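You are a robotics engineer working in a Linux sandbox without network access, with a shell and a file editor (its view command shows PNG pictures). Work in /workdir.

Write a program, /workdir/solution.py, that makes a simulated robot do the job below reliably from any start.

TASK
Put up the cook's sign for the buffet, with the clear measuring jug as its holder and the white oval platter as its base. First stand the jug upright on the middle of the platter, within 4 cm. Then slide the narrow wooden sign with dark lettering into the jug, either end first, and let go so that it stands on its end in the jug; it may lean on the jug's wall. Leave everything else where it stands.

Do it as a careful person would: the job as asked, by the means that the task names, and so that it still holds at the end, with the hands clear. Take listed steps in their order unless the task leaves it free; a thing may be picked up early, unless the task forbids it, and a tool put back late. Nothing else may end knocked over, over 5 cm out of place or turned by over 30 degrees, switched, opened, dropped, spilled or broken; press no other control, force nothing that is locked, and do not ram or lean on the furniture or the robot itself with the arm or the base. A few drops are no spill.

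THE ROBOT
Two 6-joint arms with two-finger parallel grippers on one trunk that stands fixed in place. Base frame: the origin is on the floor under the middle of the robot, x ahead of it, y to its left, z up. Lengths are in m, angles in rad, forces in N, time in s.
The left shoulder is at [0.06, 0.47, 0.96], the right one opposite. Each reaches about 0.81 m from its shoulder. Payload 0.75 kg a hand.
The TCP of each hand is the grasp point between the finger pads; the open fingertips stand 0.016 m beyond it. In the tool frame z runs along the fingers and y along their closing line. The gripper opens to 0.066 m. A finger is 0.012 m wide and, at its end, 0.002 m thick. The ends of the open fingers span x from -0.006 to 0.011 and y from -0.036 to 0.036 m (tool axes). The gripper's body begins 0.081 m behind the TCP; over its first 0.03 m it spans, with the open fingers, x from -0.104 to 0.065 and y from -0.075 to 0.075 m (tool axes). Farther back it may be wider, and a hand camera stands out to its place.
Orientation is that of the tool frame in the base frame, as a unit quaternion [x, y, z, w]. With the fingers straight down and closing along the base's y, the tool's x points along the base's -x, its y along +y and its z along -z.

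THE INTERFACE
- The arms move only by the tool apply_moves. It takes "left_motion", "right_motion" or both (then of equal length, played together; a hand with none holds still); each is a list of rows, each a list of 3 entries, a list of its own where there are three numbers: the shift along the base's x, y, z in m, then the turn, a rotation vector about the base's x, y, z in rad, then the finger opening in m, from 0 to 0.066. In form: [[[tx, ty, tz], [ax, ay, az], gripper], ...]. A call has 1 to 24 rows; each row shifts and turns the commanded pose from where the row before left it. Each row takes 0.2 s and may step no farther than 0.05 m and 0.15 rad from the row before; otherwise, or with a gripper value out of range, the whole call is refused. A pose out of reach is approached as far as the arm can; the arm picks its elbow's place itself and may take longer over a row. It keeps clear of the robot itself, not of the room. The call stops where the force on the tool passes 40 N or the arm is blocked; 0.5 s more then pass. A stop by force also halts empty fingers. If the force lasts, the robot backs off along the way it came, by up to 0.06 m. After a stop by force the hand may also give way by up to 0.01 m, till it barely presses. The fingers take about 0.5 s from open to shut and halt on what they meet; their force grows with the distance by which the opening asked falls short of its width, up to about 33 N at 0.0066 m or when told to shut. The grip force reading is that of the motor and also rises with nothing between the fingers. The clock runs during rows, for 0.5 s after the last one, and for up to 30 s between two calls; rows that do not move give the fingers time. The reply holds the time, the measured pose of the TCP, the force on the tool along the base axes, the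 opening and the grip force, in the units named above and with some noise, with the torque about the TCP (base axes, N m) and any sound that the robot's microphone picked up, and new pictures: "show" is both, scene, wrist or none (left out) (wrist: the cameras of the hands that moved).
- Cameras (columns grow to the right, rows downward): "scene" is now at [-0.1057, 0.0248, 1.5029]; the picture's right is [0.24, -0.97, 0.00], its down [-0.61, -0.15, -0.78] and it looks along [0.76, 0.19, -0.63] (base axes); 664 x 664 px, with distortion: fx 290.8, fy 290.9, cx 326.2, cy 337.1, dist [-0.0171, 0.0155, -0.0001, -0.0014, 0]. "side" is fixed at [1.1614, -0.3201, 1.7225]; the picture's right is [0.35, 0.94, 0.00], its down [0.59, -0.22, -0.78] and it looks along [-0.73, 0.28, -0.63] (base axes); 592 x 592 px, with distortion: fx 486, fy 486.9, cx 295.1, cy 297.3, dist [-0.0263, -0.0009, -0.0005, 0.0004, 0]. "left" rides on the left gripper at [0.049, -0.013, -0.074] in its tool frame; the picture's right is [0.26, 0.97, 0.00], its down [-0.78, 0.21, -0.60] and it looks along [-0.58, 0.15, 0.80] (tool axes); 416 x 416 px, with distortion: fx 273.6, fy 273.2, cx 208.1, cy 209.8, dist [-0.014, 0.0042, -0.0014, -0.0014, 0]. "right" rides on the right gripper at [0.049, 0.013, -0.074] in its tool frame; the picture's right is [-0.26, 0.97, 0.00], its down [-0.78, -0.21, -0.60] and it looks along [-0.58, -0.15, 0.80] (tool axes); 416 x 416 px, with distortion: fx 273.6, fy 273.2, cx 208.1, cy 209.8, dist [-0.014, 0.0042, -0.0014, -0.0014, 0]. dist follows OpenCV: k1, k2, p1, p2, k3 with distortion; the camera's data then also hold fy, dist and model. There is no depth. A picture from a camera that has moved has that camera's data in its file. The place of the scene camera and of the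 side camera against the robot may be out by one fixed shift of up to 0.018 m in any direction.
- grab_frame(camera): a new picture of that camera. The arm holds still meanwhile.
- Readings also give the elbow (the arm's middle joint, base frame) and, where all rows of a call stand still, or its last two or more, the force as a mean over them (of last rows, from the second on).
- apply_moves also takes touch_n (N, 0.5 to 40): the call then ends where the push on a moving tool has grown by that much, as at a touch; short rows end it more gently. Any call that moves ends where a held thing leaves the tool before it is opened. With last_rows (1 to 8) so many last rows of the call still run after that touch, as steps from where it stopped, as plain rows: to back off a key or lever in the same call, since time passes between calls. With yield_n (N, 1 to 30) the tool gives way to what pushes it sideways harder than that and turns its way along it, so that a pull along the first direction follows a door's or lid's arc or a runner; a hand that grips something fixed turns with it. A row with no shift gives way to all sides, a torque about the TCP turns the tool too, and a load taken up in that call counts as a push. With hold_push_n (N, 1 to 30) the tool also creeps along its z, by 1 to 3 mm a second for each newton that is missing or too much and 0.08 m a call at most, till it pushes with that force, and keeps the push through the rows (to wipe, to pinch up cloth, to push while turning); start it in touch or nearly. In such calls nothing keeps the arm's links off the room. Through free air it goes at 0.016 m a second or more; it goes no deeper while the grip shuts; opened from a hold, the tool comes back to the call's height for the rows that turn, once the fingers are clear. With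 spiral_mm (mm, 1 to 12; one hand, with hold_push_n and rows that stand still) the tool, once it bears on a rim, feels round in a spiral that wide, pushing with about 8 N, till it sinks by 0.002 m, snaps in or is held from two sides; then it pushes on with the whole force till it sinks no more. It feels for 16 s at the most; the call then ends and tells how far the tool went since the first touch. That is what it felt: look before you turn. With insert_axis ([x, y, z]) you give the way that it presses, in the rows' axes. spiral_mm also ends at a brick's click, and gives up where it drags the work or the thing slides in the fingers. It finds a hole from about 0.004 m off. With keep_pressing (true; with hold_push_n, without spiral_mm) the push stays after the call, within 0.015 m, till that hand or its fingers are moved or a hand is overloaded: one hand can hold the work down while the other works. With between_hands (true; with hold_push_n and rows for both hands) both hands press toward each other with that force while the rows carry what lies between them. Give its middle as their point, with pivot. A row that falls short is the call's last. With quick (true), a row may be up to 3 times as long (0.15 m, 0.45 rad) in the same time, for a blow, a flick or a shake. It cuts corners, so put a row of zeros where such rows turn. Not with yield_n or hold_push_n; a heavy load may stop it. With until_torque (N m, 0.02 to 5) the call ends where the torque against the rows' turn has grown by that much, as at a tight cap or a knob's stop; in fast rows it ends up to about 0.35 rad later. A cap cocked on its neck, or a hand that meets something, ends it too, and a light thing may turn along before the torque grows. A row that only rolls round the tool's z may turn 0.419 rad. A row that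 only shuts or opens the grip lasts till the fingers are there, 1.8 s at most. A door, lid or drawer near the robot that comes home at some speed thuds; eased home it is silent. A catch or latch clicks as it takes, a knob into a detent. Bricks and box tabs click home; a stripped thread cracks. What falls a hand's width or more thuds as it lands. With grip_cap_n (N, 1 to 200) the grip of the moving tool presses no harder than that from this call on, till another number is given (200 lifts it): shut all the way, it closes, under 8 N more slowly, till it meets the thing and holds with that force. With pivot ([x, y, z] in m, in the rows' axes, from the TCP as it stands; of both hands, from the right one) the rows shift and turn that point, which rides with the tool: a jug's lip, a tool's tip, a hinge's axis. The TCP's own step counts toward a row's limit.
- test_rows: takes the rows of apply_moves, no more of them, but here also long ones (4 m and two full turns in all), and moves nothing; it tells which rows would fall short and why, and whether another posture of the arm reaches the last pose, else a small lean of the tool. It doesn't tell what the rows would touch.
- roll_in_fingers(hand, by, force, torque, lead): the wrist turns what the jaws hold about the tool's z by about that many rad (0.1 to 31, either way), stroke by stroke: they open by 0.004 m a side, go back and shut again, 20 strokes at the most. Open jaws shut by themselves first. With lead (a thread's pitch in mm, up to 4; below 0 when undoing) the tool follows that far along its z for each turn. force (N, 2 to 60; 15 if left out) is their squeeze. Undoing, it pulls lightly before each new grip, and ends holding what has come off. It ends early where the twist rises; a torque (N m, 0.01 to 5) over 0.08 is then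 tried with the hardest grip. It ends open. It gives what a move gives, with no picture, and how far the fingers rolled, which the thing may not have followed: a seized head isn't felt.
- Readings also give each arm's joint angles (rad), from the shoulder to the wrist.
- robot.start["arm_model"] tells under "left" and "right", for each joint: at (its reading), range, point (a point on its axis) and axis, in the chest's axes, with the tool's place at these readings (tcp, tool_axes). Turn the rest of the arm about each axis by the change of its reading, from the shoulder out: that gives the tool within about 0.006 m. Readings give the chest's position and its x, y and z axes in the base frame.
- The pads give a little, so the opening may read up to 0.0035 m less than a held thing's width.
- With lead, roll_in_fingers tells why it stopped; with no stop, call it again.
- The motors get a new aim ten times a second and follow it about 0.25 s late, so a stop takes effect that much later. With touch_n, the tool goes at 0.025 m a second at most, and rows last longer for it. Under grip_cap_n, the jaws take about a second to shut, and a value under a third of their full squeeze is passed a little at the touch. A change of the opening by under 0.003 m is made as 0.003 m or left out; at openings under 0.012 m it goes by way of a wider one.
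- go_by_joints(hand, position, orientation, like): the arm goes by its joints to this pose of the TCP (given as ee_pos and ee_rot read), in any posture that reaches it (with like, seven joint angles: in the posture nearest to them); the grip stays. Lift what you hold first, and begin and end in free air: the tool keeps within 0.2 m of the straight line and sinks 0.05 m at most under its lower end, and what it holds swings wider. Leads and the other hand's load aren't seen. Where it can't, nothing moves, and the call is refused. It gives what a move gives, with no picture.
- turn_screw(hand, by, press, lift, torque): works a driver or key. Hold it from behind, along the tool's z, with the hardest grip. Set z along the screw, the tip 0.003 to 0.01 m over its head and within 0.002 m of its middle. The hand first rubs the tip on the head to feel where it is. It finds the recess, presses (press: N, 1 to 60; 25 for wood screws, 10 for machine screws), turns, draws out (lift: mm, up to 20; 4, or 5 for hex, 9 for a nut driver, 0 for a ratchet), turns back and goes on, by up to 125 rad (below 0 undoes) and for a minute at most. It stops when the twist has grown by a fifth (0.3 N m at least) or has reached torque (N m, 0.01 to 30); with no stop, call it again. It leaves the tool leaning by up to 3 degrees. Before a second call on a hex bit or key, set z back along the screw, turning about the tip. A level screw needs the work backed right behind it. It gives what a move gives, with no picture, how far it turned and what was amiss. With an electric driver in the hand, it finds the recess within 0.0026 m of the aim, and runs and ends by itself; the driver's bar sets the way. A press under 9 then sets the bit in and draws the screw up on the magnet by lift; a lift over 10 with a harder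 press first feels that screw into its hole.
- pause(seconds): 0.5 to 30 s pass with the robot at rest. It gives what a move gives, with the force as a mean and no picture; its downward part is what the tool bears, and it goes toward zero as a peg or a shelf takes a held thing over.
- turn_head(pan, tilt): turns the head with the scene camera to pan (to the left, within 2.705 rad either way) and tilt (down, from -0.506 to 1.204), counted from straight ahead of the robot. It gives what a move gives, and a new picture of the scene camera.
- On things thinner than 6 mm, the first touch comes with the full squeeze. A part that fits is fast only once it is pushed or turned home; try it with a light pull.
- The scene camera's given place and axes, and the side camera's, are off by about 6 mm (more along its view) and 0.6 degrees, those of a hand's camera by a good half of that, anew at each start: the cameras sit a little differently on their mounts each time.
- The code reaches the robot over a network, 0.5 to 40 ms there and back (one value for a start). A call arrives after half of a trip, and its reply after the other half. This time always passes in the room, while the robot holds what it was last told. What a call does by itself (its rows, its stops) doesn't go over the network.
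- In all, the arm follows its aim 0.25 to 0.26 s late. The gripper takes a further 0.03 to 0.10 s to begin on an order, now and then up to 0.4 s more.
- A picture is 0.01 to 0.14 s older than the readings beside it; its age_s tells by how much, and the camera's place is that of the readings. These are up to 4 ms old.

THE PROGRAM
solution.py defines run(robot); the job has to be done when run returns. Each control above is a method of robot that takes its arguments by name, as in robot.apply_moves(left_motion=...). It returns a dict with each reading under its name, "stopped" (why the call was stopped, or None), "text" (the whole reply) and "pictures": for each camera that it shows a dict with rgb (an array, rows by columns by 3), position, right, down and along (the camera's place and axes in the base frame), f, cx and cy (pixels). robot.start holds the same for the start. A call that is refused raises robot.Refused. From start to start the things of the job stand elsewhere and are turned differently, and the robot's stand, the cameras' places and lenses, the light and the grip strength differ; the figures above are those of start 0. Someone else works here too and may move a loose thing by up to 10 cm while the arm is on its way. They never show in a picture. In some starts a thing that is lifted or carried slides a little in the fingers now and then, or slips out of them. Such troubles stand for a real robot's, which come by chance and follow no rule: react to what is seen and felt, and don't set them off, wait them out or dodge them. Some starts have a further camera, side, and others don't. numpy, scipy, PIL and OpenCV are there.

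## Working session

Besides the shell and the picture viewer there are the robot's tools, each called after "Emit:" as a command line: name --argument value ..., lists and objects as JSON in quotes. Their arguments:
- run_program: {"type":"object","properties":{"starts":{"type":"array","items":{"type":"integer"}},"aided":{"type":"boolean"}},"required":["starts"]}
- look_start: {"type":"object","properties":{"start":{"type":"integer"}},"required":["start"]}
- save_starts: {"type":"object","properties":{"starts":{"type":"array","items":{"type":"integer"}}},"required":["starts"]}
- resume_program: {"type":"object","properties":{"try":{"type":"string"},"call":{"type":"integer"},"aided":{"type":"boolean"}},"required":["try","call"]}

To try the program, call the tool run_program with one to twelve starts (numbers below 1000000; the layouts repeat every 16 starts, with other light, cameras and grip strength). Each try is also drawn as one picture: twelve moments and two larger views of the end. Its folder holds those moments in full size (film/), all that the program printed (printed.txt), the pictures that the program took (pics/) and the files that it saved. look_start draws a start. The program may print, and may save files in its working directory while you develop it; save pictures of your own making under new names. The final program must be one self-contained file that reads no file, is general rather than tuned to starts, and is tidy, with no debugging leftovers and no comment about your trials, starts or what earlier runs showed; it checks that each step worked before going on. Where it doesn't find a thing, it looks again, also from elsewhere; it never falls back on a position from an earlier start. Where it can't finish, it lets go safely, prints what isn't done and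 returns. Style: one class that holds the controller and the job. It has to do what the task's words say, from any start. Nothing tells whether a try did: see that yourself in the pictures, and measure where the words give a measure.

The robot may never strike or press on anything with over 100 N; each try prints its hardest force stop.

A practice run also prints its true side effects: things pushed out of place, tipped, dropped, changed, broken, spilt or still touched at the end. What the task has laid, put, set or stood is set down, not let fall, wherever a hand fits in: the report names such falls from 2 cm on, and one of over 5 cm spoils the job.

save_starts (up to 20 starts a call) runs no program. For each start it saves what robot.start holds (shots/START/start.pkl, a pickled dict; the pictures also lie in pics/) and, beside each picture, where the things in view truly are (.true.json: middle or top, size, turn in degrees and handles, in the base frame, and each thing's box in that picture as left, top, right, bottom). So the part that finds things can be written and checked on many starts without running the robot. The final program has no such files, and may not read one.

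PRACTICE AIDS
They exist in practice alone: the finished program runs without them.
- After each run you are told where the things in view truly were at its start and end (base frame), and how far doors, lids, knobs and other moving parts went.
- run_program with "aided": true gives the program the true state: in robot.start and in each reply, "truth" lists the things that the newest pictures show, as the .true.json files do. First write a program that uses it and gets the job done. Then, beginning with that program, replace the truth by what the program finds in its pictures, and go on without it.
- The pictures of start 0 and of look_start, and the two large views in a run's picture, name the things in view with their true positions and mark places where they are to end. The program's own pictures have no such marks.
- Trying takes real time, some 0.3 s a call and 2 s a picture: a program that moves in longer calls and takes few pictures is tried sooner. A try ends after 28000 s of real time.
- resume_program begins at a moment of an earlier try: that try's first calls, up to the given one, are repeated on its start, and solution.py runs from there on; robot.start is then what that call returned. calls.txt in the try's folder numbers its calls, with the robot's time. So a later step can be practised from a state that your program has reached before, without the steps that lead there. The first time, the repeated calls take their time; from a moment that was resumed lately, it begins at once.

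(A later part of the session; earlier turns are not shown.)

```bash
cd /workdir/dev && cat -n p2_find.py
```

```text
     1	    # ---------------------------------------------------------------- finding the things
     2	
     3	    def find_platter(self, views):
     4	        """The smooth white oval that these views show, or None."""
     5	        step = 0.004
     6	        points = grid(*AREA, step, COUNTER + PLATTER_RIM - 0.002)
     7	        votes = np.zeros(points.shape[:2], np.float32)
     8	        for view in views:
     9	            tone = self.flatten(view, blur(view.tone, 0.5), points, step, -9.0)
    10	            rough = morph(tone.mean(axis=2), cv2.MORPH_GRADIENT, 3)
    11	            pale = (tone.min(axis=2) > -0.45) & (np.ptp(tone, axis=2) < 0.15)
    12	            pale |= self.sample(view, view.rgb, points).min(axis=2) > 225
    13	            if pale.sum() > 500:
    14	                white = np.clip(1.5 - rough / max(0.3 * np.percentile(rough[pale], 75), 0.035), 0, 1) * pale
    15	                votes += (2 * white - 1) * self.sample(view, view.clear * (1 - view.olive), points)
    16	        votes = np.clip(votes, -1, 1)
    17	        habit = 0.06 * (apart(points, self.platter.at) < 0.015) if self.platter else 0.0
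    18	        around, best = grid_around(np.zeros(3), 52.5 * step, step) + step / 2, None
    19	        for yaw in np.arange(0, np.pi, np.pi / 36):
    20	            radius = np.linalg.norm((around @ turn(yaw * UP))[..., :2] / (PLATTER_AXES - 0.005), axis=2)
    21	            inside, edge, beyond = radius < 1, (radius > 0.85) & (radius < 1), (radius >= 1) & (radius < 1.17)
    22	            kernel = (inside / inside.sum() + edge / edge.sum() - 2 * beyond / beyond.sum()) / 4
    23	            score = cv2.filter2D(votes, -1, kernel.astype(np.float32), borderType=cv2.BORDER_CONSTANT)
    24	            score, at = peaks(score + habit, points, 1, 0)[0]
    25	            if best is None or score > best.score:
    26	                best = Thing(at=np.array([at[0], at[1], COUNTER + PLATTER_WELL]), yaw=yaw, score=score)
    27	        return best if best.score > 0.4 else None
    28	
    29	    def guess_jugs(self, view):
    30	        """Likely places of the jug in one far view: where the counter looks dimmed and greenish."""
    31	        red, green, blue = view.tone.transpose(2, 0, 1)
    32	        bright = morph(green, cv2.MORPH_DILATE, 3)
    33	        shade = 0.5 * np.clip(bright, -0.35, 0.1) + 0.5 * np.clip(green, -0.5, 0.1)
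    34	        shade -= 1.5 * np.clip(green - 0.7 * red - 0.3 * blue, -0.05, 0.05)
    35	        plain = ((bright > -0.5) & (np.ptp(view.tone, axis=2) < 0.25)).astype(np.float32)
    36	        points = grid(*AREA, 0.008)
    37	        away = heading(azimuth(points - view.p))
    38	        across = np.cross(UP, away)
    39	
    40	        def mean(image, sideways, heights=np.linspace(0, 0.09, 7), nearer=0.0):
    41	            spots = (points + s * (JUG_FOOT + JUG_TAPER * z) * across + z * UP - nearer * away
    42	                     for s, z in product(sideways, heights))
    43	            return np.mean([self.sample(view, image, spot, -0.4) for spot in spots], axis=0)
    44	
    45	        inner, outer, middle = np.array([0.3, 0.6, 0.85]), np.array([1.2, 1.45, 1.7]), np.linspace(-0.7, 0.7, 6)
    46	        left, right = (mean(shade, side * outer) - mean(shade, side * inner) for side in (1, -1))
    47	        front = mean(shade, middle, (0, 0.01), 0.07) - mean(shade, middle, (0, 0.01, 0.02), 0.03)
    48	        score = np.minimum(left, right) + (left + right) / 4 + 0.4 * np.clip(front, 0, 0.2) + mean(plain, middle) - 1
    49	        score[np.minimum(*(apart(points, arm.shoulder) for arm in self.arms.values())) > 0.8] = -np.inf
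    50	        return [at for _, at in peaks(score, points, 4, 0.1)]
    51	
    52	    def glass_edges(self, view, others, near, faint):
    53	        """Edges that the view shows in front of the counter and the other views don't."""
    54	        step = max(0.0012, 0.8 * (view.p[2] - COUNTER) / view.lens[0, 0])
    55	        points = grid_around(self.meet(view.p, near + 0.1 * UP - view.p), 0.36, step)
    56	
    57	        def flat(source):
    58	            usable = self.sample(source, source.clear * (1 - source.olive), points) > 0.99
    59	            return blur(self.flatten(source, source.tone @ np.float32([1.5, -0.8, 0.3]), points, step), 1.3), usable
    60	
    61	        own, own_usable = flat(view)
    62	        total, weights = np.zeros(own.shape + (2,), np.float32), np.zeros_like(own)
    63	        for other in others:
    64	            behind, usable = flat(other)
    65	            usable = morph(usable & own_usable, cv2.MORPH_ERODE, 7)
    66	            slope = np.dstack(np.gradient(own - behind))
    67	            power = (slope ** 2).sum(axis=2)
    68	            noise = blur(np.minimum(power, 0.02 ** 2), 6, usable) + 0.001 ** 2
    69	            weight = usable * 1e-6 / noise
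    70	            total += slope * (weight / np.sqrt(power + 2 * noise + faint ** 2))[..., None]
    71	            weights += weight
    72	        return Thing(view=view, slope=total / (weights[..., None] + 1e-6), corner=points[0, 0], step=step)
    73	
    74	    def darkening(self, edges, points, directions):
    75	        """How clearly the view gets darker at these points of the jug, going in these directions."""
    76	        cells = (self.meet(edges.view.p, points - edges.view.p) - edges.corner) / edges.step
    77	        return -(lookup(edges.slope, cells[..., 1], cells[..., 0]) * directions[..., :2]).sum(axis=-1)
    78	
    79	    def outline_score(self, edges, feet):
    80	        """How well rim, sides and foot of a jug at each of these places lie on the edges."""
    81	        out = heading(np.linspace(0, 2 * np.pi, 60, endpoint=False))
    82	        feet = feet.reshape(-1, 1, 3)
    83	        camera = edges.view.p - feet
    84	        cone = JUG_FOOT + JUG_TAPER * camera[..., 2]
    85	        outer_face = (camera * out).sum(axis=-1) - cone
    86	        rim = self.darkening(edges, feet + JUG_RIM * out + JUG_HEIGHT * UP, -out) * np.tanh(-outer_face / 0.015)
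    87	        foot = self.darkening(edges, feet + JUG_FOOT * out, -out) * (outer_face > 0)
    88	        score = rim.sum(axis=1) + 0.5 * foot.sum(axis=1)
    89	        grazing = cone / np.maximum(apart(camera, 0), cone)
    90	        heights = np.linspace(0.01, 0.13, 12)[:, None]
    91	        for side in (1, -1):
    92	            normal = heading(azimuth(camera) + side * np.arccos(grazing))
    93	            wall = feet + (JUG_FOOT + JUG_TAPER * heights + 0.0005) * normal + heights * UP
    94	            score += self.darkening(edges, wall, -normal).sum(axis=1) * np.sqrt(1 - grazing[:, 0] ** 2)
    95	        return score / 80
    96	
    97	    def handle_score(self, edges, foot):
    98	        """How well the handle, turned to each of YAWS, lies on the edges."""
    99	        out = heading(YAWS)[:, None]
   100	        line = foot + HANDLE_LINE[:, :1] * out + HANDLE_LINE[:, 1:] * UP
   101	        along, across = np.gradient(line, axis=1), np.cross(UP, out)
   102	        wide = HANDLE_HALF[0] * across
   103	        thick = HANDLE_HALF[1] * np.cross(along / np.linalg.norm(along, axis=-1, keepdims=True), across)
   104	        normal = np.cross(along, line - edges.view.p)
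   105	        a, b = ((normal * axis).sum(axis=-1, keepdims=True) for axis in (wide, thick))
   106	        half, normal = (a * wide + b * thick) / np.hypot(a, b), heading(azimuth(normal))
   107	        return (self.darkening(edges, line + half, -normal) + self.darkening(edges, line - half, normal)).mean(axis=1)
   108	
   109	    def spout_score(self, edges, foot):
   110	        """How much better than a round rim the spout, opposite each of YAWS, lies on the edges."""
   111	        aside = np.linspace(-0.42, 0.42, 15)
   112	        out = heading(YAWS[:, None] + np.pi + aside)
   113	        bulge = (JUG_SPOUT - JUG_RIM) * np.exp(-(aside / 0.37) ** 2)
   114	
   115	        def fit(radius, flare):
   116	            lip = foot + radius[:, None] * out + JUG_HEIGHT * UP
   117	            normal = heading(azimuth(np.gradient(lip, axis=1)) - np.pi / 2)
   118	            inner_face = ((lip - edges.view.p) * (normal - flare * UP)).sum(axis=-1)
   119	            return (self.darkening(edges, lip, -normal) * np.tanh(inner_face / 0.015)).mean(axis=1)
   120	
   121	        return fit(JUG_RIM + bulge, 0.4) - 0.7 * fit(JUG_RIM + 0 * bulge, JUG_TAPER)
   122	
   123	    def find_jug(self, view, others, near, half=0.13, faint=0.0):
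   124	        """The best place within half of near for an upright jug that this view shows and the others don't."""
   125	        edges = self.glass_edges(view, others, near, faint)
   126	        at, score = near, 0.0
   127	        for size, step in ((half, 0.002), (0.002, 0.0005)):
   128	            feet = grid_around(self.resting(at), size, step).reshape(-1, 3)
   129	            score, at = peaks(self.outline_score(edges, feet), feet, 1, 0)[0]
   130	        return Thing(at=at, score=score, turns=self.handle_score(edges, at) + self.spout_score(edges, at))
   131	
   132	    def resting(self, point):
   133	        """The spot of the counter or the platter under this point."""
   134	        on_platter = self.platter is not None and self.platter_radius(point) < 0.8
   135	        return np.array([point[0], point[1], COUNTER + PLATTER_WELL * on_platter])
   136	
   137	    def platter_radius(self, points):
   138	        """0 at the platter's middle and 1 at its edge."""
   139	        local = (points - self.platter.at) @ turn(self.platter.yaw * UP)
   140	        return np.linalg.norm(local[..., :2] / PLATTER_AXES, axis=-1)
   141	
   142	    def sign_cover(self, view, at, axes, pixels, softness):
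   143	        """How far a sign at this pose covers each of the pixels, from 0 to 1."""
   144	        corners = self.project(view, at + (CORNERS * (SIGN_HALF - 0.001)) @ axes.T)
   145	        hull = corners[cv2.convexHull(corners.astype(np.float32), returnPoints=False).ravel()]
   146	        sides = np.roll(hull, -1, axis=0) - hull
   147	        normals = sides[:, ::-1] * (1, -1) / (np.linalg.norm(sides, axis=1, keepdims=True) + 1e-9)
   148	        outside = (pixels @ normals.T - (hull * normals).sum(axis=1)).max(axis=1)
   149	        return 0.5 - 0.5 * np.tanh((outside + 0.4) / softness)
   150	
   151	    def fit_sign(self, views, at, axes, leeway):
   152	        """Shift and turn the sign, in its own axes and by about leeway, onto what the views show."""
   153	        change, leeway = np.zeros(6), np.array(leeway)
   154	
   155	        def pose(values):
   156	            return at + axes @ (values * leeway)[:3], axes @ turn((values * leeway)[3:])
   157	
   158	        for coarseness in (0.012, 0.004, 0.001):
   159	            patches = []
   160	            for view in views:
   161	                centre, now = pose(change)
   162	                scale = view.lens[0, 0] / np.linalg.norm(centre - view.p)
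   163	                rows, columns = np.nonzero(view.clear)
   164	                pixels = np.column_stack([columns, rows])
   165	                margin = (0.012 + 2 * coarseness) * scale
   166	                pixels = pixels[self.sign_cover(view, centre, now, pixels, margin) > 0.1]
   167	                pixels = pixels[::len(pixels) // 1500 + 1]
   168	                if len(pixels) > 50:
   169	                    softness = max(1.0, coarseness * scale)
   170	                    patches.append((view, pixels, softness, blur(view.olive, 0.8 * softness, view.clear)[tuple(pixels.T[::-1])]))
   171	
   172	            def misfit(values):
   173	                parts = [(self.sign_cover(view, *pose(values), pixels, softness) - olive) * 25 / np.sqrt(len(pixels))
   174	                         for view, pixels, softness, olive in patches]
   175	                return np.concatenate(parts + [2 * values])
   176	
   177	            change = least_squares(misfit, change + 1e-3, max_nfev=20).x
   178	        overlaps = []
   179	        for view, pixels, _, olive in patches:
   180	            cover = self.sign_cover(view, *pose(change), pixels, 1.0)
   181	            if cover.sum() > 30:
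   182	                overlaps.append(np.minimum(cover, olive).sum() / np.maximum(cover, olive).sum())
   183	        return Thing(at=pose(change)[0], R=pose(change)[1], score=min(overlaps, default=0.0), overlaps=overlaps)
   184	
   185	    def find_sign(self, views):
   186	        """The sign, on its edge or on its face, as all these views show it, or None."""
   187	        fits = []
   188	        for view in views:
   189	            _, labels, stats, _ = cv2.connectedComponentsWithStats(view.olive.astype(np.uint8))
   190	            for label in np.argsort(-stats[1:, cv2.CC_STAT_AREA])[:40] + 1:
   191	                pixels = np.argwhere(labels == label)[::2, ::-1]
   192	                spots = self.meet(view.p, self.rays(view, pixels) @ view.R.T, COUNTER + 0.025)
   193	                centre = spots.mean(axis=0)
   194	                if len(spots) < 40 or not (AREA[0] < centre[0] < AREA[1] and AREA[2] < centre[1] < AREA[3]):
   195	                    continue
   196	                spread, directions = np.linalg.eigh(np.cov(spots[:, :2].T))
   197	                if not (0.02 ** 2 < spread[1] < 0.08 ** 2 and spread[0] > 0.003 ** 2):
   198	                    continue
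   199	                along = turn(azimuth(directions[:, 1]) * UP)
   200	                for axes, half, leeway in ((along, SIGN_HALF[2], (0.1, 0.1, 0.003, 0.02, 0.03, 1.0)),
   201	                                           (along @ turn([np.pi / 2, 0, 0]), SIGN_HALF[1], (0.1, 0.003, 0.1, 0.03, 1.0, 0.04))):
   202	                    fits.append(self.fit_sign(views, self.resting(centre) + half * UP, axes, leeway))
   203	        best = max(fits, key=lambda fit: fit.score, default=None)
   204	        if best is None:
   205	            return None
   206	        slanting = self.fit_sign(views, best.at, best.R, (0.02, 0.02, 0.02, 0.2, 0.2, 0.2))
   207	        if slanting.score > best.score + (0.04 if len(slanting.overlaps) > 1 else 0.12):
   208	            best = slanting
   209	        return best if best.score > 0.6 else None
   210	
   211	    def find_standing_sign(self, views):
   212	        """The sign if these views show it on its end in the jug, else None."""
   213	        centre = self.jug.at + (JUG_FLOOR + SIGN_HALF[0]) * UP
   214	        if not any(self.sample(view, view.olive, centre + grid_around(0.04 * UP, 0.04, 0.004)).any() for view in views):
   215	            return None
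   216	        fits = [self.fit_sign(views, centre, turn(yaw * UP) @ turn([0, np.pi / 2, 0]), (0.006, 0.03, 0.03, 1.0, 0.4, 0.4))
   217	                for yaw in np.radians([0, 60, 120])]
   218	        best = max(fits, key=lambda fit: fit.score)
   219	        stands = abs(best.R[2, 0]) > 0.75 and apart(best.at, centre) < 0.04 and abs(best.at[2] - centre[2]) < 0.02
   220	        return best if best.score > 0.5 and stands else None
```

```bash
cd /workdir/dev && cat -n p1_cam.py; cat devtail.py; cat ed.py
```

```text
     1	    # ---------------------------------------------------------------- cameras
     2	
     3	    def new_view(self, picture):
     4	        """A picture with its camera, its colours against the counter's, and where it is not hidden."""
     5	        axes = np.column_stack([picture["right"], picture["down"], picture["along"]])
     6	        axes, place = Rotation.from_matrix(axes).as_matrix(), np.array(picture["position"], float)
     7	        lens = np.array([[picture["f"], 0, picture["cx"]], [0, picture.get("fy", picture["f"]), picture["cy"]],
     8	                         [0, 0, 1.0]])
     9	        view = Thing(rgb=np.asarray(picture["rgb"], np.float32), p=place, R=axes, read_p=place, read_R=axes,
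    10	                     lens=lens, dist=np.array(picture.get("dist", np.zeros(5)), float), ties=None)
    11	        colours = self.sample(view, view.rgb, grid(*AREA, 0.004)).reshape(-1, 3)
    12	        low, high = colours.min(axis=1), colours.max(axis=1)
    13	        colours = colours[(low > 0.75 * high) & (low > 110) & (high < 250)]
    14	        white = 200.0
    15	        if len(colours) > 100:
    16	            white = np.median(colours[colours.sum(axis=1) >= np.median(colours.sum(axis=1))], axis=0)
    17	        view.tone = np.log(blur(view.rgb, 0.6) / white + 0.02).astype(np.float32)
    18	        red, green, blue = view.tone.transpose(2, 0, 1)
    19	        olive = (green - blue > 0.2) & (red - green < 0.42 * (green - blue)) & (red - green > -0.04)
    20	        olive &= (green > -2.3) & (green < -0.03)
    21	        view.olive = morph(morph(olive, cv2.MORPH_CLOSE, 3), cv2.MORPH_OPEN, 3)
    22	        dark = morph((view.tone.max(axis=2) < -0.6) & (view.olive == 0), cv2.MORPH_OPEN, 7)
    23	        lettered = morph((green < -0.4) & (green - blue > 0.07) & (red - green < 0.1), cv2.MORPH_OPEN, 3)
    24	        view.clear = 1 - np.maximum(morph(dark, cv2.MORPH_DILATE, 3), lettered) * (1 - view.olive)
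    25	        return view
    26	
    27	    @staticmethod
    28	    def project(view, points, pose=None):
    29	        place, axes = pose or (view.p, view.R)
    30	        local = (points - place) @ axes
    31	        depth = np.maximum(local[..., 2], 1e-3)
    32	        x, y = np.clip(local[..., 0] / depth, -2, 2), np.clip(local[..., 1] / depth, -2, 2)
    33	        k1, k2, p1, p2, k3 = view.dist
    34	        r2 = x * x + y * y
    35	        gain = 1 + r2 * (k1 + r2 * (k2 + r2 * k3))
    36	        bent = np.stack([x * gain + 2 * p1 * x * y + p2 * (r2 + 2 * x * x),
    37	                         y * gain + p1 * (r2 + 2 * y * y) + 2 * p2 * x * y], axis=-1)
    38	        return bent * np.diag(view.lens)[:2] + view.lens[:2, 2]
    39	
    40	    @staticmethod
    41	    def rays(view, pixels):
    42	        """Directions of these pixels in the camera's own axes."""
    43	        flat = cv2.undistortPoints(np.asarray(pixels, float).reshape(-1, 1, 2), view.lens, view.dist)[:, 0]
    44	        return np.column_stack([flat, np.ones(len(flat))])
    45	
    46	    @staticmethod
    47	    def meet(origin, directions, z=COUNTER):
    48	        """Where rays from origin meet the level plane at z."""
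    49	        return origin + directions * (z - origin[2]) / np.minimum(directions[..., 2:], -1e-3)
    50	
    51	    def sample(self, view, image, points, outside=0.0):
    52	        pixels = self.project(view, points)
    53	        return lookup(image, pixels[..., 0], pixels[..., 1], outside)
    54	
    55	    def flatten(self, view, image, points, step, outside=0.0):
    56	        """Like sample, but smoothed to the spacing of the points."""
    57	        spread = 0.4 * step * view.lens[0, 0] / (view.p[2] - COUNTER)
    58	        return self.sample(view, blur(image, spread) if spread > 0.4 else image, points, outside)
    59	
    60	    def speckles(self, view, points, step):
    61	        """The counter's pattern as seen from above, and where it can be used."""
    62	        steep = view.p[2] - COUNTER > 0.33 * np.linalg.norm(points - view.p, axis=2)
    63	        usable = ((self.sample(view, view.clear * (1 - view.olive), points) > 0.99) & steep).astype(np.float32)
    64	        grey = self.flatten(view, view.tone[..., 1].copy(), points, step)
    65	        fine = 0.003 / step
    66	        pattern = (blur(grey, fine, usable) - blur(grey, 4 * fine, usable)) * usable
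    67	        return pattern / np.sqrt(blur(pattern ** 2, 8 * fine, usable) + 0.02 ** 2), usable
    68	
    69	    def match_to_map(self, view, step, half, reach):
    70	        """Points where patches of the view lie by its camera's pose, and where the map has them."""
    71	        points = grid(*AREA, step)
    72	        pattern, usable = self.speckles(view, points, step)
    73	        chart = np.pad(self.speckles(self.map, points, step)[0], reach)
    74	        whole = cv2.blur(usable, (2 * half + 1,) * 2, borderType=cv2.BORDER_CONSTANT) > 0.85
    75	        whole[:half], whole[-half:], whole[:, :half], whole[:, -half:] = False, False, False, False
    76	        stride = max(4, int(np.sqrt(whole.sum() / 400)))
    77	        seen, mapped = [], []
    78	        for i, j in np.argwhere(whole[::stride, ::stride]) * stride:
    79	            patch = pattern[i - half:i + half + 1, j - half:j + half + 1]
    80	            window = chart[i - half:i + half + 1 + 2 * reach, j - half:j + half + 1 + 2 * reach]
    81	            fit = cv2.matchTemplate(window, patch, cv2.TM_CCORR_NORMED)
    82	            a, b = np.unravel_index(fit.argmax(), fit.shape)
    83	            if fit[a, b] > 0.5 and 0 < a < 2 * reach and 0 < b < 2 * reach:
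    84	                slope = np.array([fit[a + 1, b] - fit[a - 1, b], fit[a, b + 1] - fit[a, b - 1]])
    85	                curve = 2 * fit[a, b] - np.array([fit[a + 1, b] + fit[a - 1, b], fit[a, b + 1] + fit[a, b - 1]])
    86	                shift = np.array([a, b]) - reach + slope / (2 * curve + 1e-6)
    87	                seen.append(points[i, j])
    88	                mapped.append(points[i, j] + np.append(shift * step, 0))
    89	        return np.array(seen), np.array(mapped)
    90	
    91	    def register(self, view):
    92	        """Correct the view's pose so that its counter lies on the map's. False if they don't match."""
    93	        first_p, first_R = view.p, view.R
    94	        for step, half, reach, tolerance in ((0.003, 11, 30, 0.004), (0.002, 13, 8, 0.002), (0.002, 12, 3, 0.0015)):
    95	            seen, mapped = self.match_to_map(view, step, half, reach)
    96	            agree = cv2.findHomography(seen[:, :2], mapped[:, :2], cv2.RANSAC, tolerance)[1] if len(seen) > 20 else None
    97	            if agree is None or agree.sum() < 20:
    98	                break
    99	            agree = agree.ravel() > 0
   100	            rays, mapped = (seen[agree] - view.p) @ view.R, mapped[agree]
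   101	
   102	            def misfit(change):
   103	                landed = self.meet(first_p + change[:3], rays @ (turn(change[3:]) @ first_R).T)
   104	                return np.concatenate([(landed - mapped)[:, :2].ravel() / 0.002, change[:3] / 0.01, change[3:] / 0.07])
   105	
   106	            change = least_squares(misfit, np.zeros(6), loss="soft_l1", x_scale=0.01).x
   107	            if np.linalg.norm(change[:3]) > 0.06 or np.linalg.norm(change[3:]) > 0.25:
   108	                break
   109	            view.p, view.R = first_p + change[:3], turn(change[3:]) @ first_R
   110	        else:
   111	            some = np.linspace(0, len(rays) - 1, 60).astype(int)
   112	            view.ties = rays[some], self.project(self.map, mapped[some])
   113	            return True
   114	        view.p, view.R = first_p, first_R
   115	        return False
   116	
   117	    def adjust_map(self):
   118	        """Refine the poses of the map's camera and of the first hand pictures together."""
   119	        views = [self.map] + self.anchors
   120	
   121	        def poses(changes):
   122	            return [(v.read_p + c[:3], turn(c[3:]) @ v.read_R) for v, c in zip(views, changes.reshape(-1, 6))]
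   123	
   124	        def misfit(changes):
   125	            map_pose, *hand_poses = poses(changes)
   126	            parts = [changes / np.repeat([0.012, 0.008] + [0.008, 0.06] * len(hand_poses), 3)]
   127	            for view, (place, axes) in zip(self.anchors, hand_poses):
   128	                rays, pixels = view.ties
   129	                parts.append((self.project(self.map, self.meet(place, rays @ axes.T), map_pose) - pixels).ravel() / 0.3)
   130	            return np.concatenate(parts)
   131	
   132	        now = np.concatenate([np.append(v.p - v.read_p, turn_vector(v.R @ v.read_R.T)) for v in views])
   133	        for view, pose in zip(views, poses(least_squares(misfit, now, loss="soft_l1", x_scale=0.01).x)):
   134	            view.p, view.R = pose
   135	        self.scene.p, self.scene.R = self.map.p, self.map.R
   136	
   137	    def scene_view(self):
   138	        view = self.new_view(self.robot.grab_frame(camera="scene")["pictures"]["scene"])
   139	        view.p, view.R = self.map.p, self.map.R
   140	        return view
   141	
   142	    def hand_view(self, hand, picture=None):
   143	        """A picture of that hand's camera. Those of an empty hand also calibrate its arm."""
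   144	        arm = self.arms[hand]
   145	        view = self.new_view(picture or self.robot.grab_frame(camera=hand)["pictures"][hand])
   146	        view.angles = self.angles(hand)
   147	        view.p, view.R = self.camera_at(hand, view.angles)
   148	        if arm.load is None and self.register(view):
   149	            arm.views.append(view)
   150	            if len(self.anchors) < 5:
   151	                self.anchors.append(view)
   152	                self.adjust_map()
   153	            self.calibrate(hand)
   154	        return view
   155	
   156	    def camera_at(self, hand, q):
   157	        arm, (p, R) = self.arms[hand], self.tool_at(hand, q)
   158	        return p + R @ (arm.camera[0] + arm.mount[:3]), R @ turn(arm.mount[3:]) @ arm.camera[1]
   159	
   160	    def calibrate(self, hand):
   161	        """Find the offsets of the arm's joints, shoulder and camera that explain where its pictures were taken."""
   162	        arm = self.arms[hand]
   163	        leeway = np.repeat([0.02, 0.05, 0.006, 0.003, 0.006], 3)
   164	
   165	        def misfit(values):
   166	            arm.offsets, arm.shift, arm.mount = np.split(values * leeway, [6, 9])
   167	            parts = [values]
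   168	            for view in arm.views[-16:]:
   169	                p, R = self.camera_at(hand, view.angles)
   170	                parts += [(p - view.p) / 0.0015, turn_vector(R @ view.R.T) / 0.004]
   171	            return np.concatenate(parts)
   172	
   173	        start = np.concatenate([arm.offsets, arm.shift, arm.mount]) / leeway
   174	        misfit(least_squares(misfit, start + 1e-3, loss="soft_l1", f_scale=2, max_nfev=15).x)
   175	


# ======== development wrapper
import pickle, time, traceback
np.set_printoptions(precision=3, suppress=True, linewidth=200)
import builtins
LINES = []
TEST, WHEN = '@TEST@', (0, 1)
def print(*a, file=None):
    t = ' '.join(map(str, a)); LINES.append(t)
    if not t.startswith(('  .', 'VIEW', 'JUG', 'TRUE', 'PLA', 'SIGN', 'HELD', '     in', 'NOTE', 'SURVEY')): builtins.print(t[:160])
class Spy:
    def __init__(s, robot):
        s.r = robot; s.start = robot.start; s.Refused = robot.Refused; s.log = [('start', {}, robot.start)]; s.truth = {}; s.note(robot.start); s.n = 0
    def note(s, r):
        for o in r.get('truth') or []: s.truth[o['name']] = o
    def __getattr__(s, name):
        def call(**kw):
            r = getattr(s.r, name)(**kw); s.log.append((name, kw, r)); s.n += 1
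            if r.get('pictures'): s.note(r)
            h = kw.get('hand') or ('left' if 'left_motion' in kw else 'right' if 'right_motion' in kw else None)
            if h and 'time' in r:
                extra = {k: v for k, v in kw.items() if k not in ('hand', 'left_motion', 'right_motion', 'position', 'orientation', 'like')}
                print(f"  . {s.n} {name[:5]} {h} t={r['time']} p={r[h+'_ee_pos']} F={r[h+'_contact_force']} o={r[h+'_opening']} q={np.round(r[h+'_joint angles'],2).tolist()} {extra or ''} {r['stopped'] or ''}".replace(', ', ','))
                for k in r:
                    if k not in s.start and k not in ('pictures',) and 'mean force' not in k and 'joints allow' not in k: print('  . key', k, r[k])
            return r
        return call
def mm(v): return (np.asarray(v) * 1000).round(1)
class Dev(SignJob):
    pulls = 0; injected = False; held_rows = 0
    def plan_jug_pull(s, hand, goal):
        p = super().plan_jug_pull(hand, goal)
        print('PLAN pull', hand, p and f"cost={p.cost:.2f}")
        if p and TEST == 'pull' and not s.pulls: p.cost -= 4
        return p
    def pull_jug(s, plan):
        s.pulls += 1; super().pull_jug(plan); s.true_now('pulled')
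    def command(s, hand, rows, **o):
        arm = s.arms[hand]
        if arm.load and arm.load.name == TEST and hand == 'left' and not s.injected and not o:
            when = np.random.default_rng(int(s.robot.start['pictures']['scene']['rgb'].sum())).integers(*WHEN) - s.held_rows
            s.held_rows += len(rows)
            if when < len(rows):
                s.injected = True
                if when > 0: super().command(hand, rows[:when])
                s.true_now('INJECT'); print('INJECT at row', s.held_rows - len(rows) + when, s.pose(hand)[0])
                w = s.now[hand + '_opening'] + 0.008; z = [[0, 0, 0], [0, 0, 0]]
                s.robot.apply_moves(**{hand + '_motion': [z + [w]] * (3 if when % 2 else 2) + [z + [0.0]] * 3})
                rows = rows[when:]
                super().command(hand, [STILL])
        super().command(hand, rows, **o)
    def tj(s):
        j = s.robot.truth.get('measuring jug')
        if not j: return None
        y = np.radians(j['yaw']); return np.array(j['centre']) - 0.015 * heading(y), y, j['tilt']
    def vi(s, v): return getattr(v, 'n', 0)
    def new_view(s, pic):
        v = super().new_view(pic); v.n = s.robot.n; return v
    def hand_view(s, hand, picture=None):
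        pr = s.camera_at(hand, s.angles(hand)); v = super().hand_view(hand, picture); a = s.arms[hand]
        p, R = s.pose(hand); r = s.read_pose(hand)
        print(f"VIEW {v.n} {hand} ok={v.ties is not None} shift={mm(p - r[0])} skew={np.degrees(turn_vector(R @ r[1].T)).round(1)} surprise={mm(v.p - pr[0])} {np.degrees(np.linalg.norm(turn_vector(v.R @ pr[1].T))):.1f}")
        s.robot.log.append(('view', {'hand': hand, 'n': v.n}, dict(p=v.p, R=v.R, ok=v.ties is not None, q=s.now[hand + '_joint angles'], read=r, map=(s.map.p, s.map.R))))
        return v
    def find_jug(s, view, others, near, *a, **k):
        f = super().find_jug(view, others, near, *a, **k); t = s.tj()
        err = f" err={mm(f.at - t[0])[:2]} yawerr={(3 * f.turns.argmax() - np.degrees(t[1]) + 180) % 360 - 180:.0f} tilt={t[2]}" if t else ''
        print(f"JUG view {view.n} at={f.at} score={f.score:.2f} handle={f.turns.max():.2f}@{3 * f.turns.argmax()}{err}")
        s.robot.log.append(('find_jug', {}, dict(view=view.n, others=[o.n for o in others], near=near, at=f.at, truth=t, platter=s.platter)))
        return f
    def find_platter(s, views):
        f = super().find_platter(views); t = s.robot.truth.get('serving platter')
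        print('PLATTER', [v.n for v in views], f and f"at={f.at} yaw={np.degrees(f.yaw):.0f} score={f.score:.2f}", f and t and f"err={mm(f.at - t['centre'])[:2]}")
        return f
    def report_sign(s, tag, views, f):
        t = s.robot.truth.get('wooden sign')
        print(tag, [v.n for v in views], f and f"at={f.at} d={f.R[:, 0]} up={f.R[2]} ov={np.round(f.overlaps, 2)}", f and t and f"err={mm(f.at - t['centre'])} yaw={t['yaw']} tilt={t['tilt']}")
    def find_sign(s, views, *a, **k):
        f = super().find_sign(views, *a, **k); s.report_sign('SIGN', views, f); return f
    def check_held_sign(s):
        l = s.arms['left'].load; b = l.at.copy(), l.R[:, 0].copy(); nom = s.held_sign(s.pose('left'))
        f = super().check_held_sign(); s.report_sign('HELD', [], f); t = s.robot.truth.get('wooden sign')
        print('     in hand', mm(b[0]), '->', mm(l.at), 'angle', np.degrees([np.arctan2(-b[1][0], b[1][2]), np.arctan2(-l.R[0, 0], l.R[2, 0])]).round(1), t and f"nominal err={mm(nom[0] - t['centre'])}")
        return f
    def plan_jug_move(s, hand, goal):
        p = super().plan_jug_move(hand, goal)
        print('PLAN jug', hand, goal, p and f"cost={p.cost:.2f} tilt={np.degrees(p.tilt):.0f} aside={p.direction - s.bearing(hand, s.jug.at):.2f} side={p.side} askew={np.degrees(np.arcsin(abs(np.sin(p.direction - s.jug.yaw)))):.0f}"); return p
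    def plan_sign_grip(s, sign, by_end):
        p = super().plan_sign_grip(sign, by_end)
        if TEST == 'any' and by_end and not s.injected: s.injected, p = True, None
        if sign is s.sign: print("PLAN grip", p and f"cost={p.cost:.2f} end={p.end} tilt={np.degrees(p.tilt):.0f} station={p.station:.3f} open={p.opening:.3f} first={p.first}")
        return p
    def swing_sign(s, plans):
        p = super().swing_sign(plans); print("PLAN swing", hasattr(p, 'lean') and f"aside={p.direction - s.bearing('left', s.jug.at):.2f} lean={p.lean}"); return p
    def lay_sign_back(s):
        print('LAY BACK'); super().lay_sign_back()
    def survey_jug(s, hand, near):
        jug, views = super().survey_jug(hand, near); t = s.tj()
        print('SURVEY', hand, near[:2], [v.n for v in views], jug and f"{jug.at[:2]} yaw={np.degrees(jug.yaw):.0f}", jug and t and f"err={mm(jug.at - t[0])[:2]} {(np.degrees(jug.yaw - t[1]) + 180) % 360 - 180:.0f}")
        return jug, views
    def check_jug_stayed(s):
        print('NOTE stayed?'); super().check_jug_stayed()
    def find_standing_sign(s, views):
        f = super().find_standing_sign(views); s.report_sign('SIGN standing', views, f); return f
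    def look(s):
        super().look(); print(f"NOTE look offset={s.jug_offset():.3f} stands={s.sign_stands} t={s.now['time']}")
    def glide(s, hand, poses, *a, **k):
        super().glide(hand, poses, *a, **k); p, R = s.pose(hand); print(f"  . miss {mm(p - poses[-1][0])} {np.degrees(np.linalg.norm(turn_vector(R @ poses[-1][1].T))):.1f}")
    def carry_jug(s, *a):
        super().carry_jug(*a); s.true_now('carried')
    def choose_jug_move(s):
        p = super().choose_jug_move(); print('CHOSE', p.hand, *([p.goal, f"{np.degrees(p.tilt):.0f}"] if hasattr(p, 'tilt') else ['pull', p.cost, p.way[0][1][:, 2]])); return p
    def true_now(s, tag):
        if s.robot.start.get('truth'):
            print('TRUE', tag, s.robot.n, s.now['left_opening'], s.now['right_opening'], *[f"{o['name'][-4:]} {o['centre']} yaw={o['yaw']} tilt={o['tilt']} z={o['foot_top_z'][0]}" for o in s.now.get('truth', []) if o['name'] in ('measuring jug', 'wooden sign')])
    def set_fingers(s, hand, opening):
        s.true_now('before fingers'); w = super().set_fingers(hand, opening); s.true_now(f'fingers {opening:.3f}->{w}'); return w
    def set_down(s, hand, *a, **k):
        s.true_now('before set_down'); return super().set_down(hand, *a, **k)
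def run(robot):
    spy = Spy(robot); t = time.process_time()
    try: Dev(spy).run()
    except Exception: traceback.print_exc(file=__import__('sys').stdout); raise
    finally:
        print('cpu', time.process_time() - t); pickle.dump(spy.log, open('log.pkl', 'wb')); open('full.txt', 'w').write('\n'.join(LINES) + '\n')
def sub(path, old, new, count=1):
    s=open(path).read(); assert old in s, (path, old[:60]); open(path,'w').write(s.replace(old,new,count))
def between(path, a, b, new):
    s=open(path).read(); i=s.index(a); j=s.index(b,i) if b else len(s); open(path,'w').write(s[:i]+new+s[j:])
```

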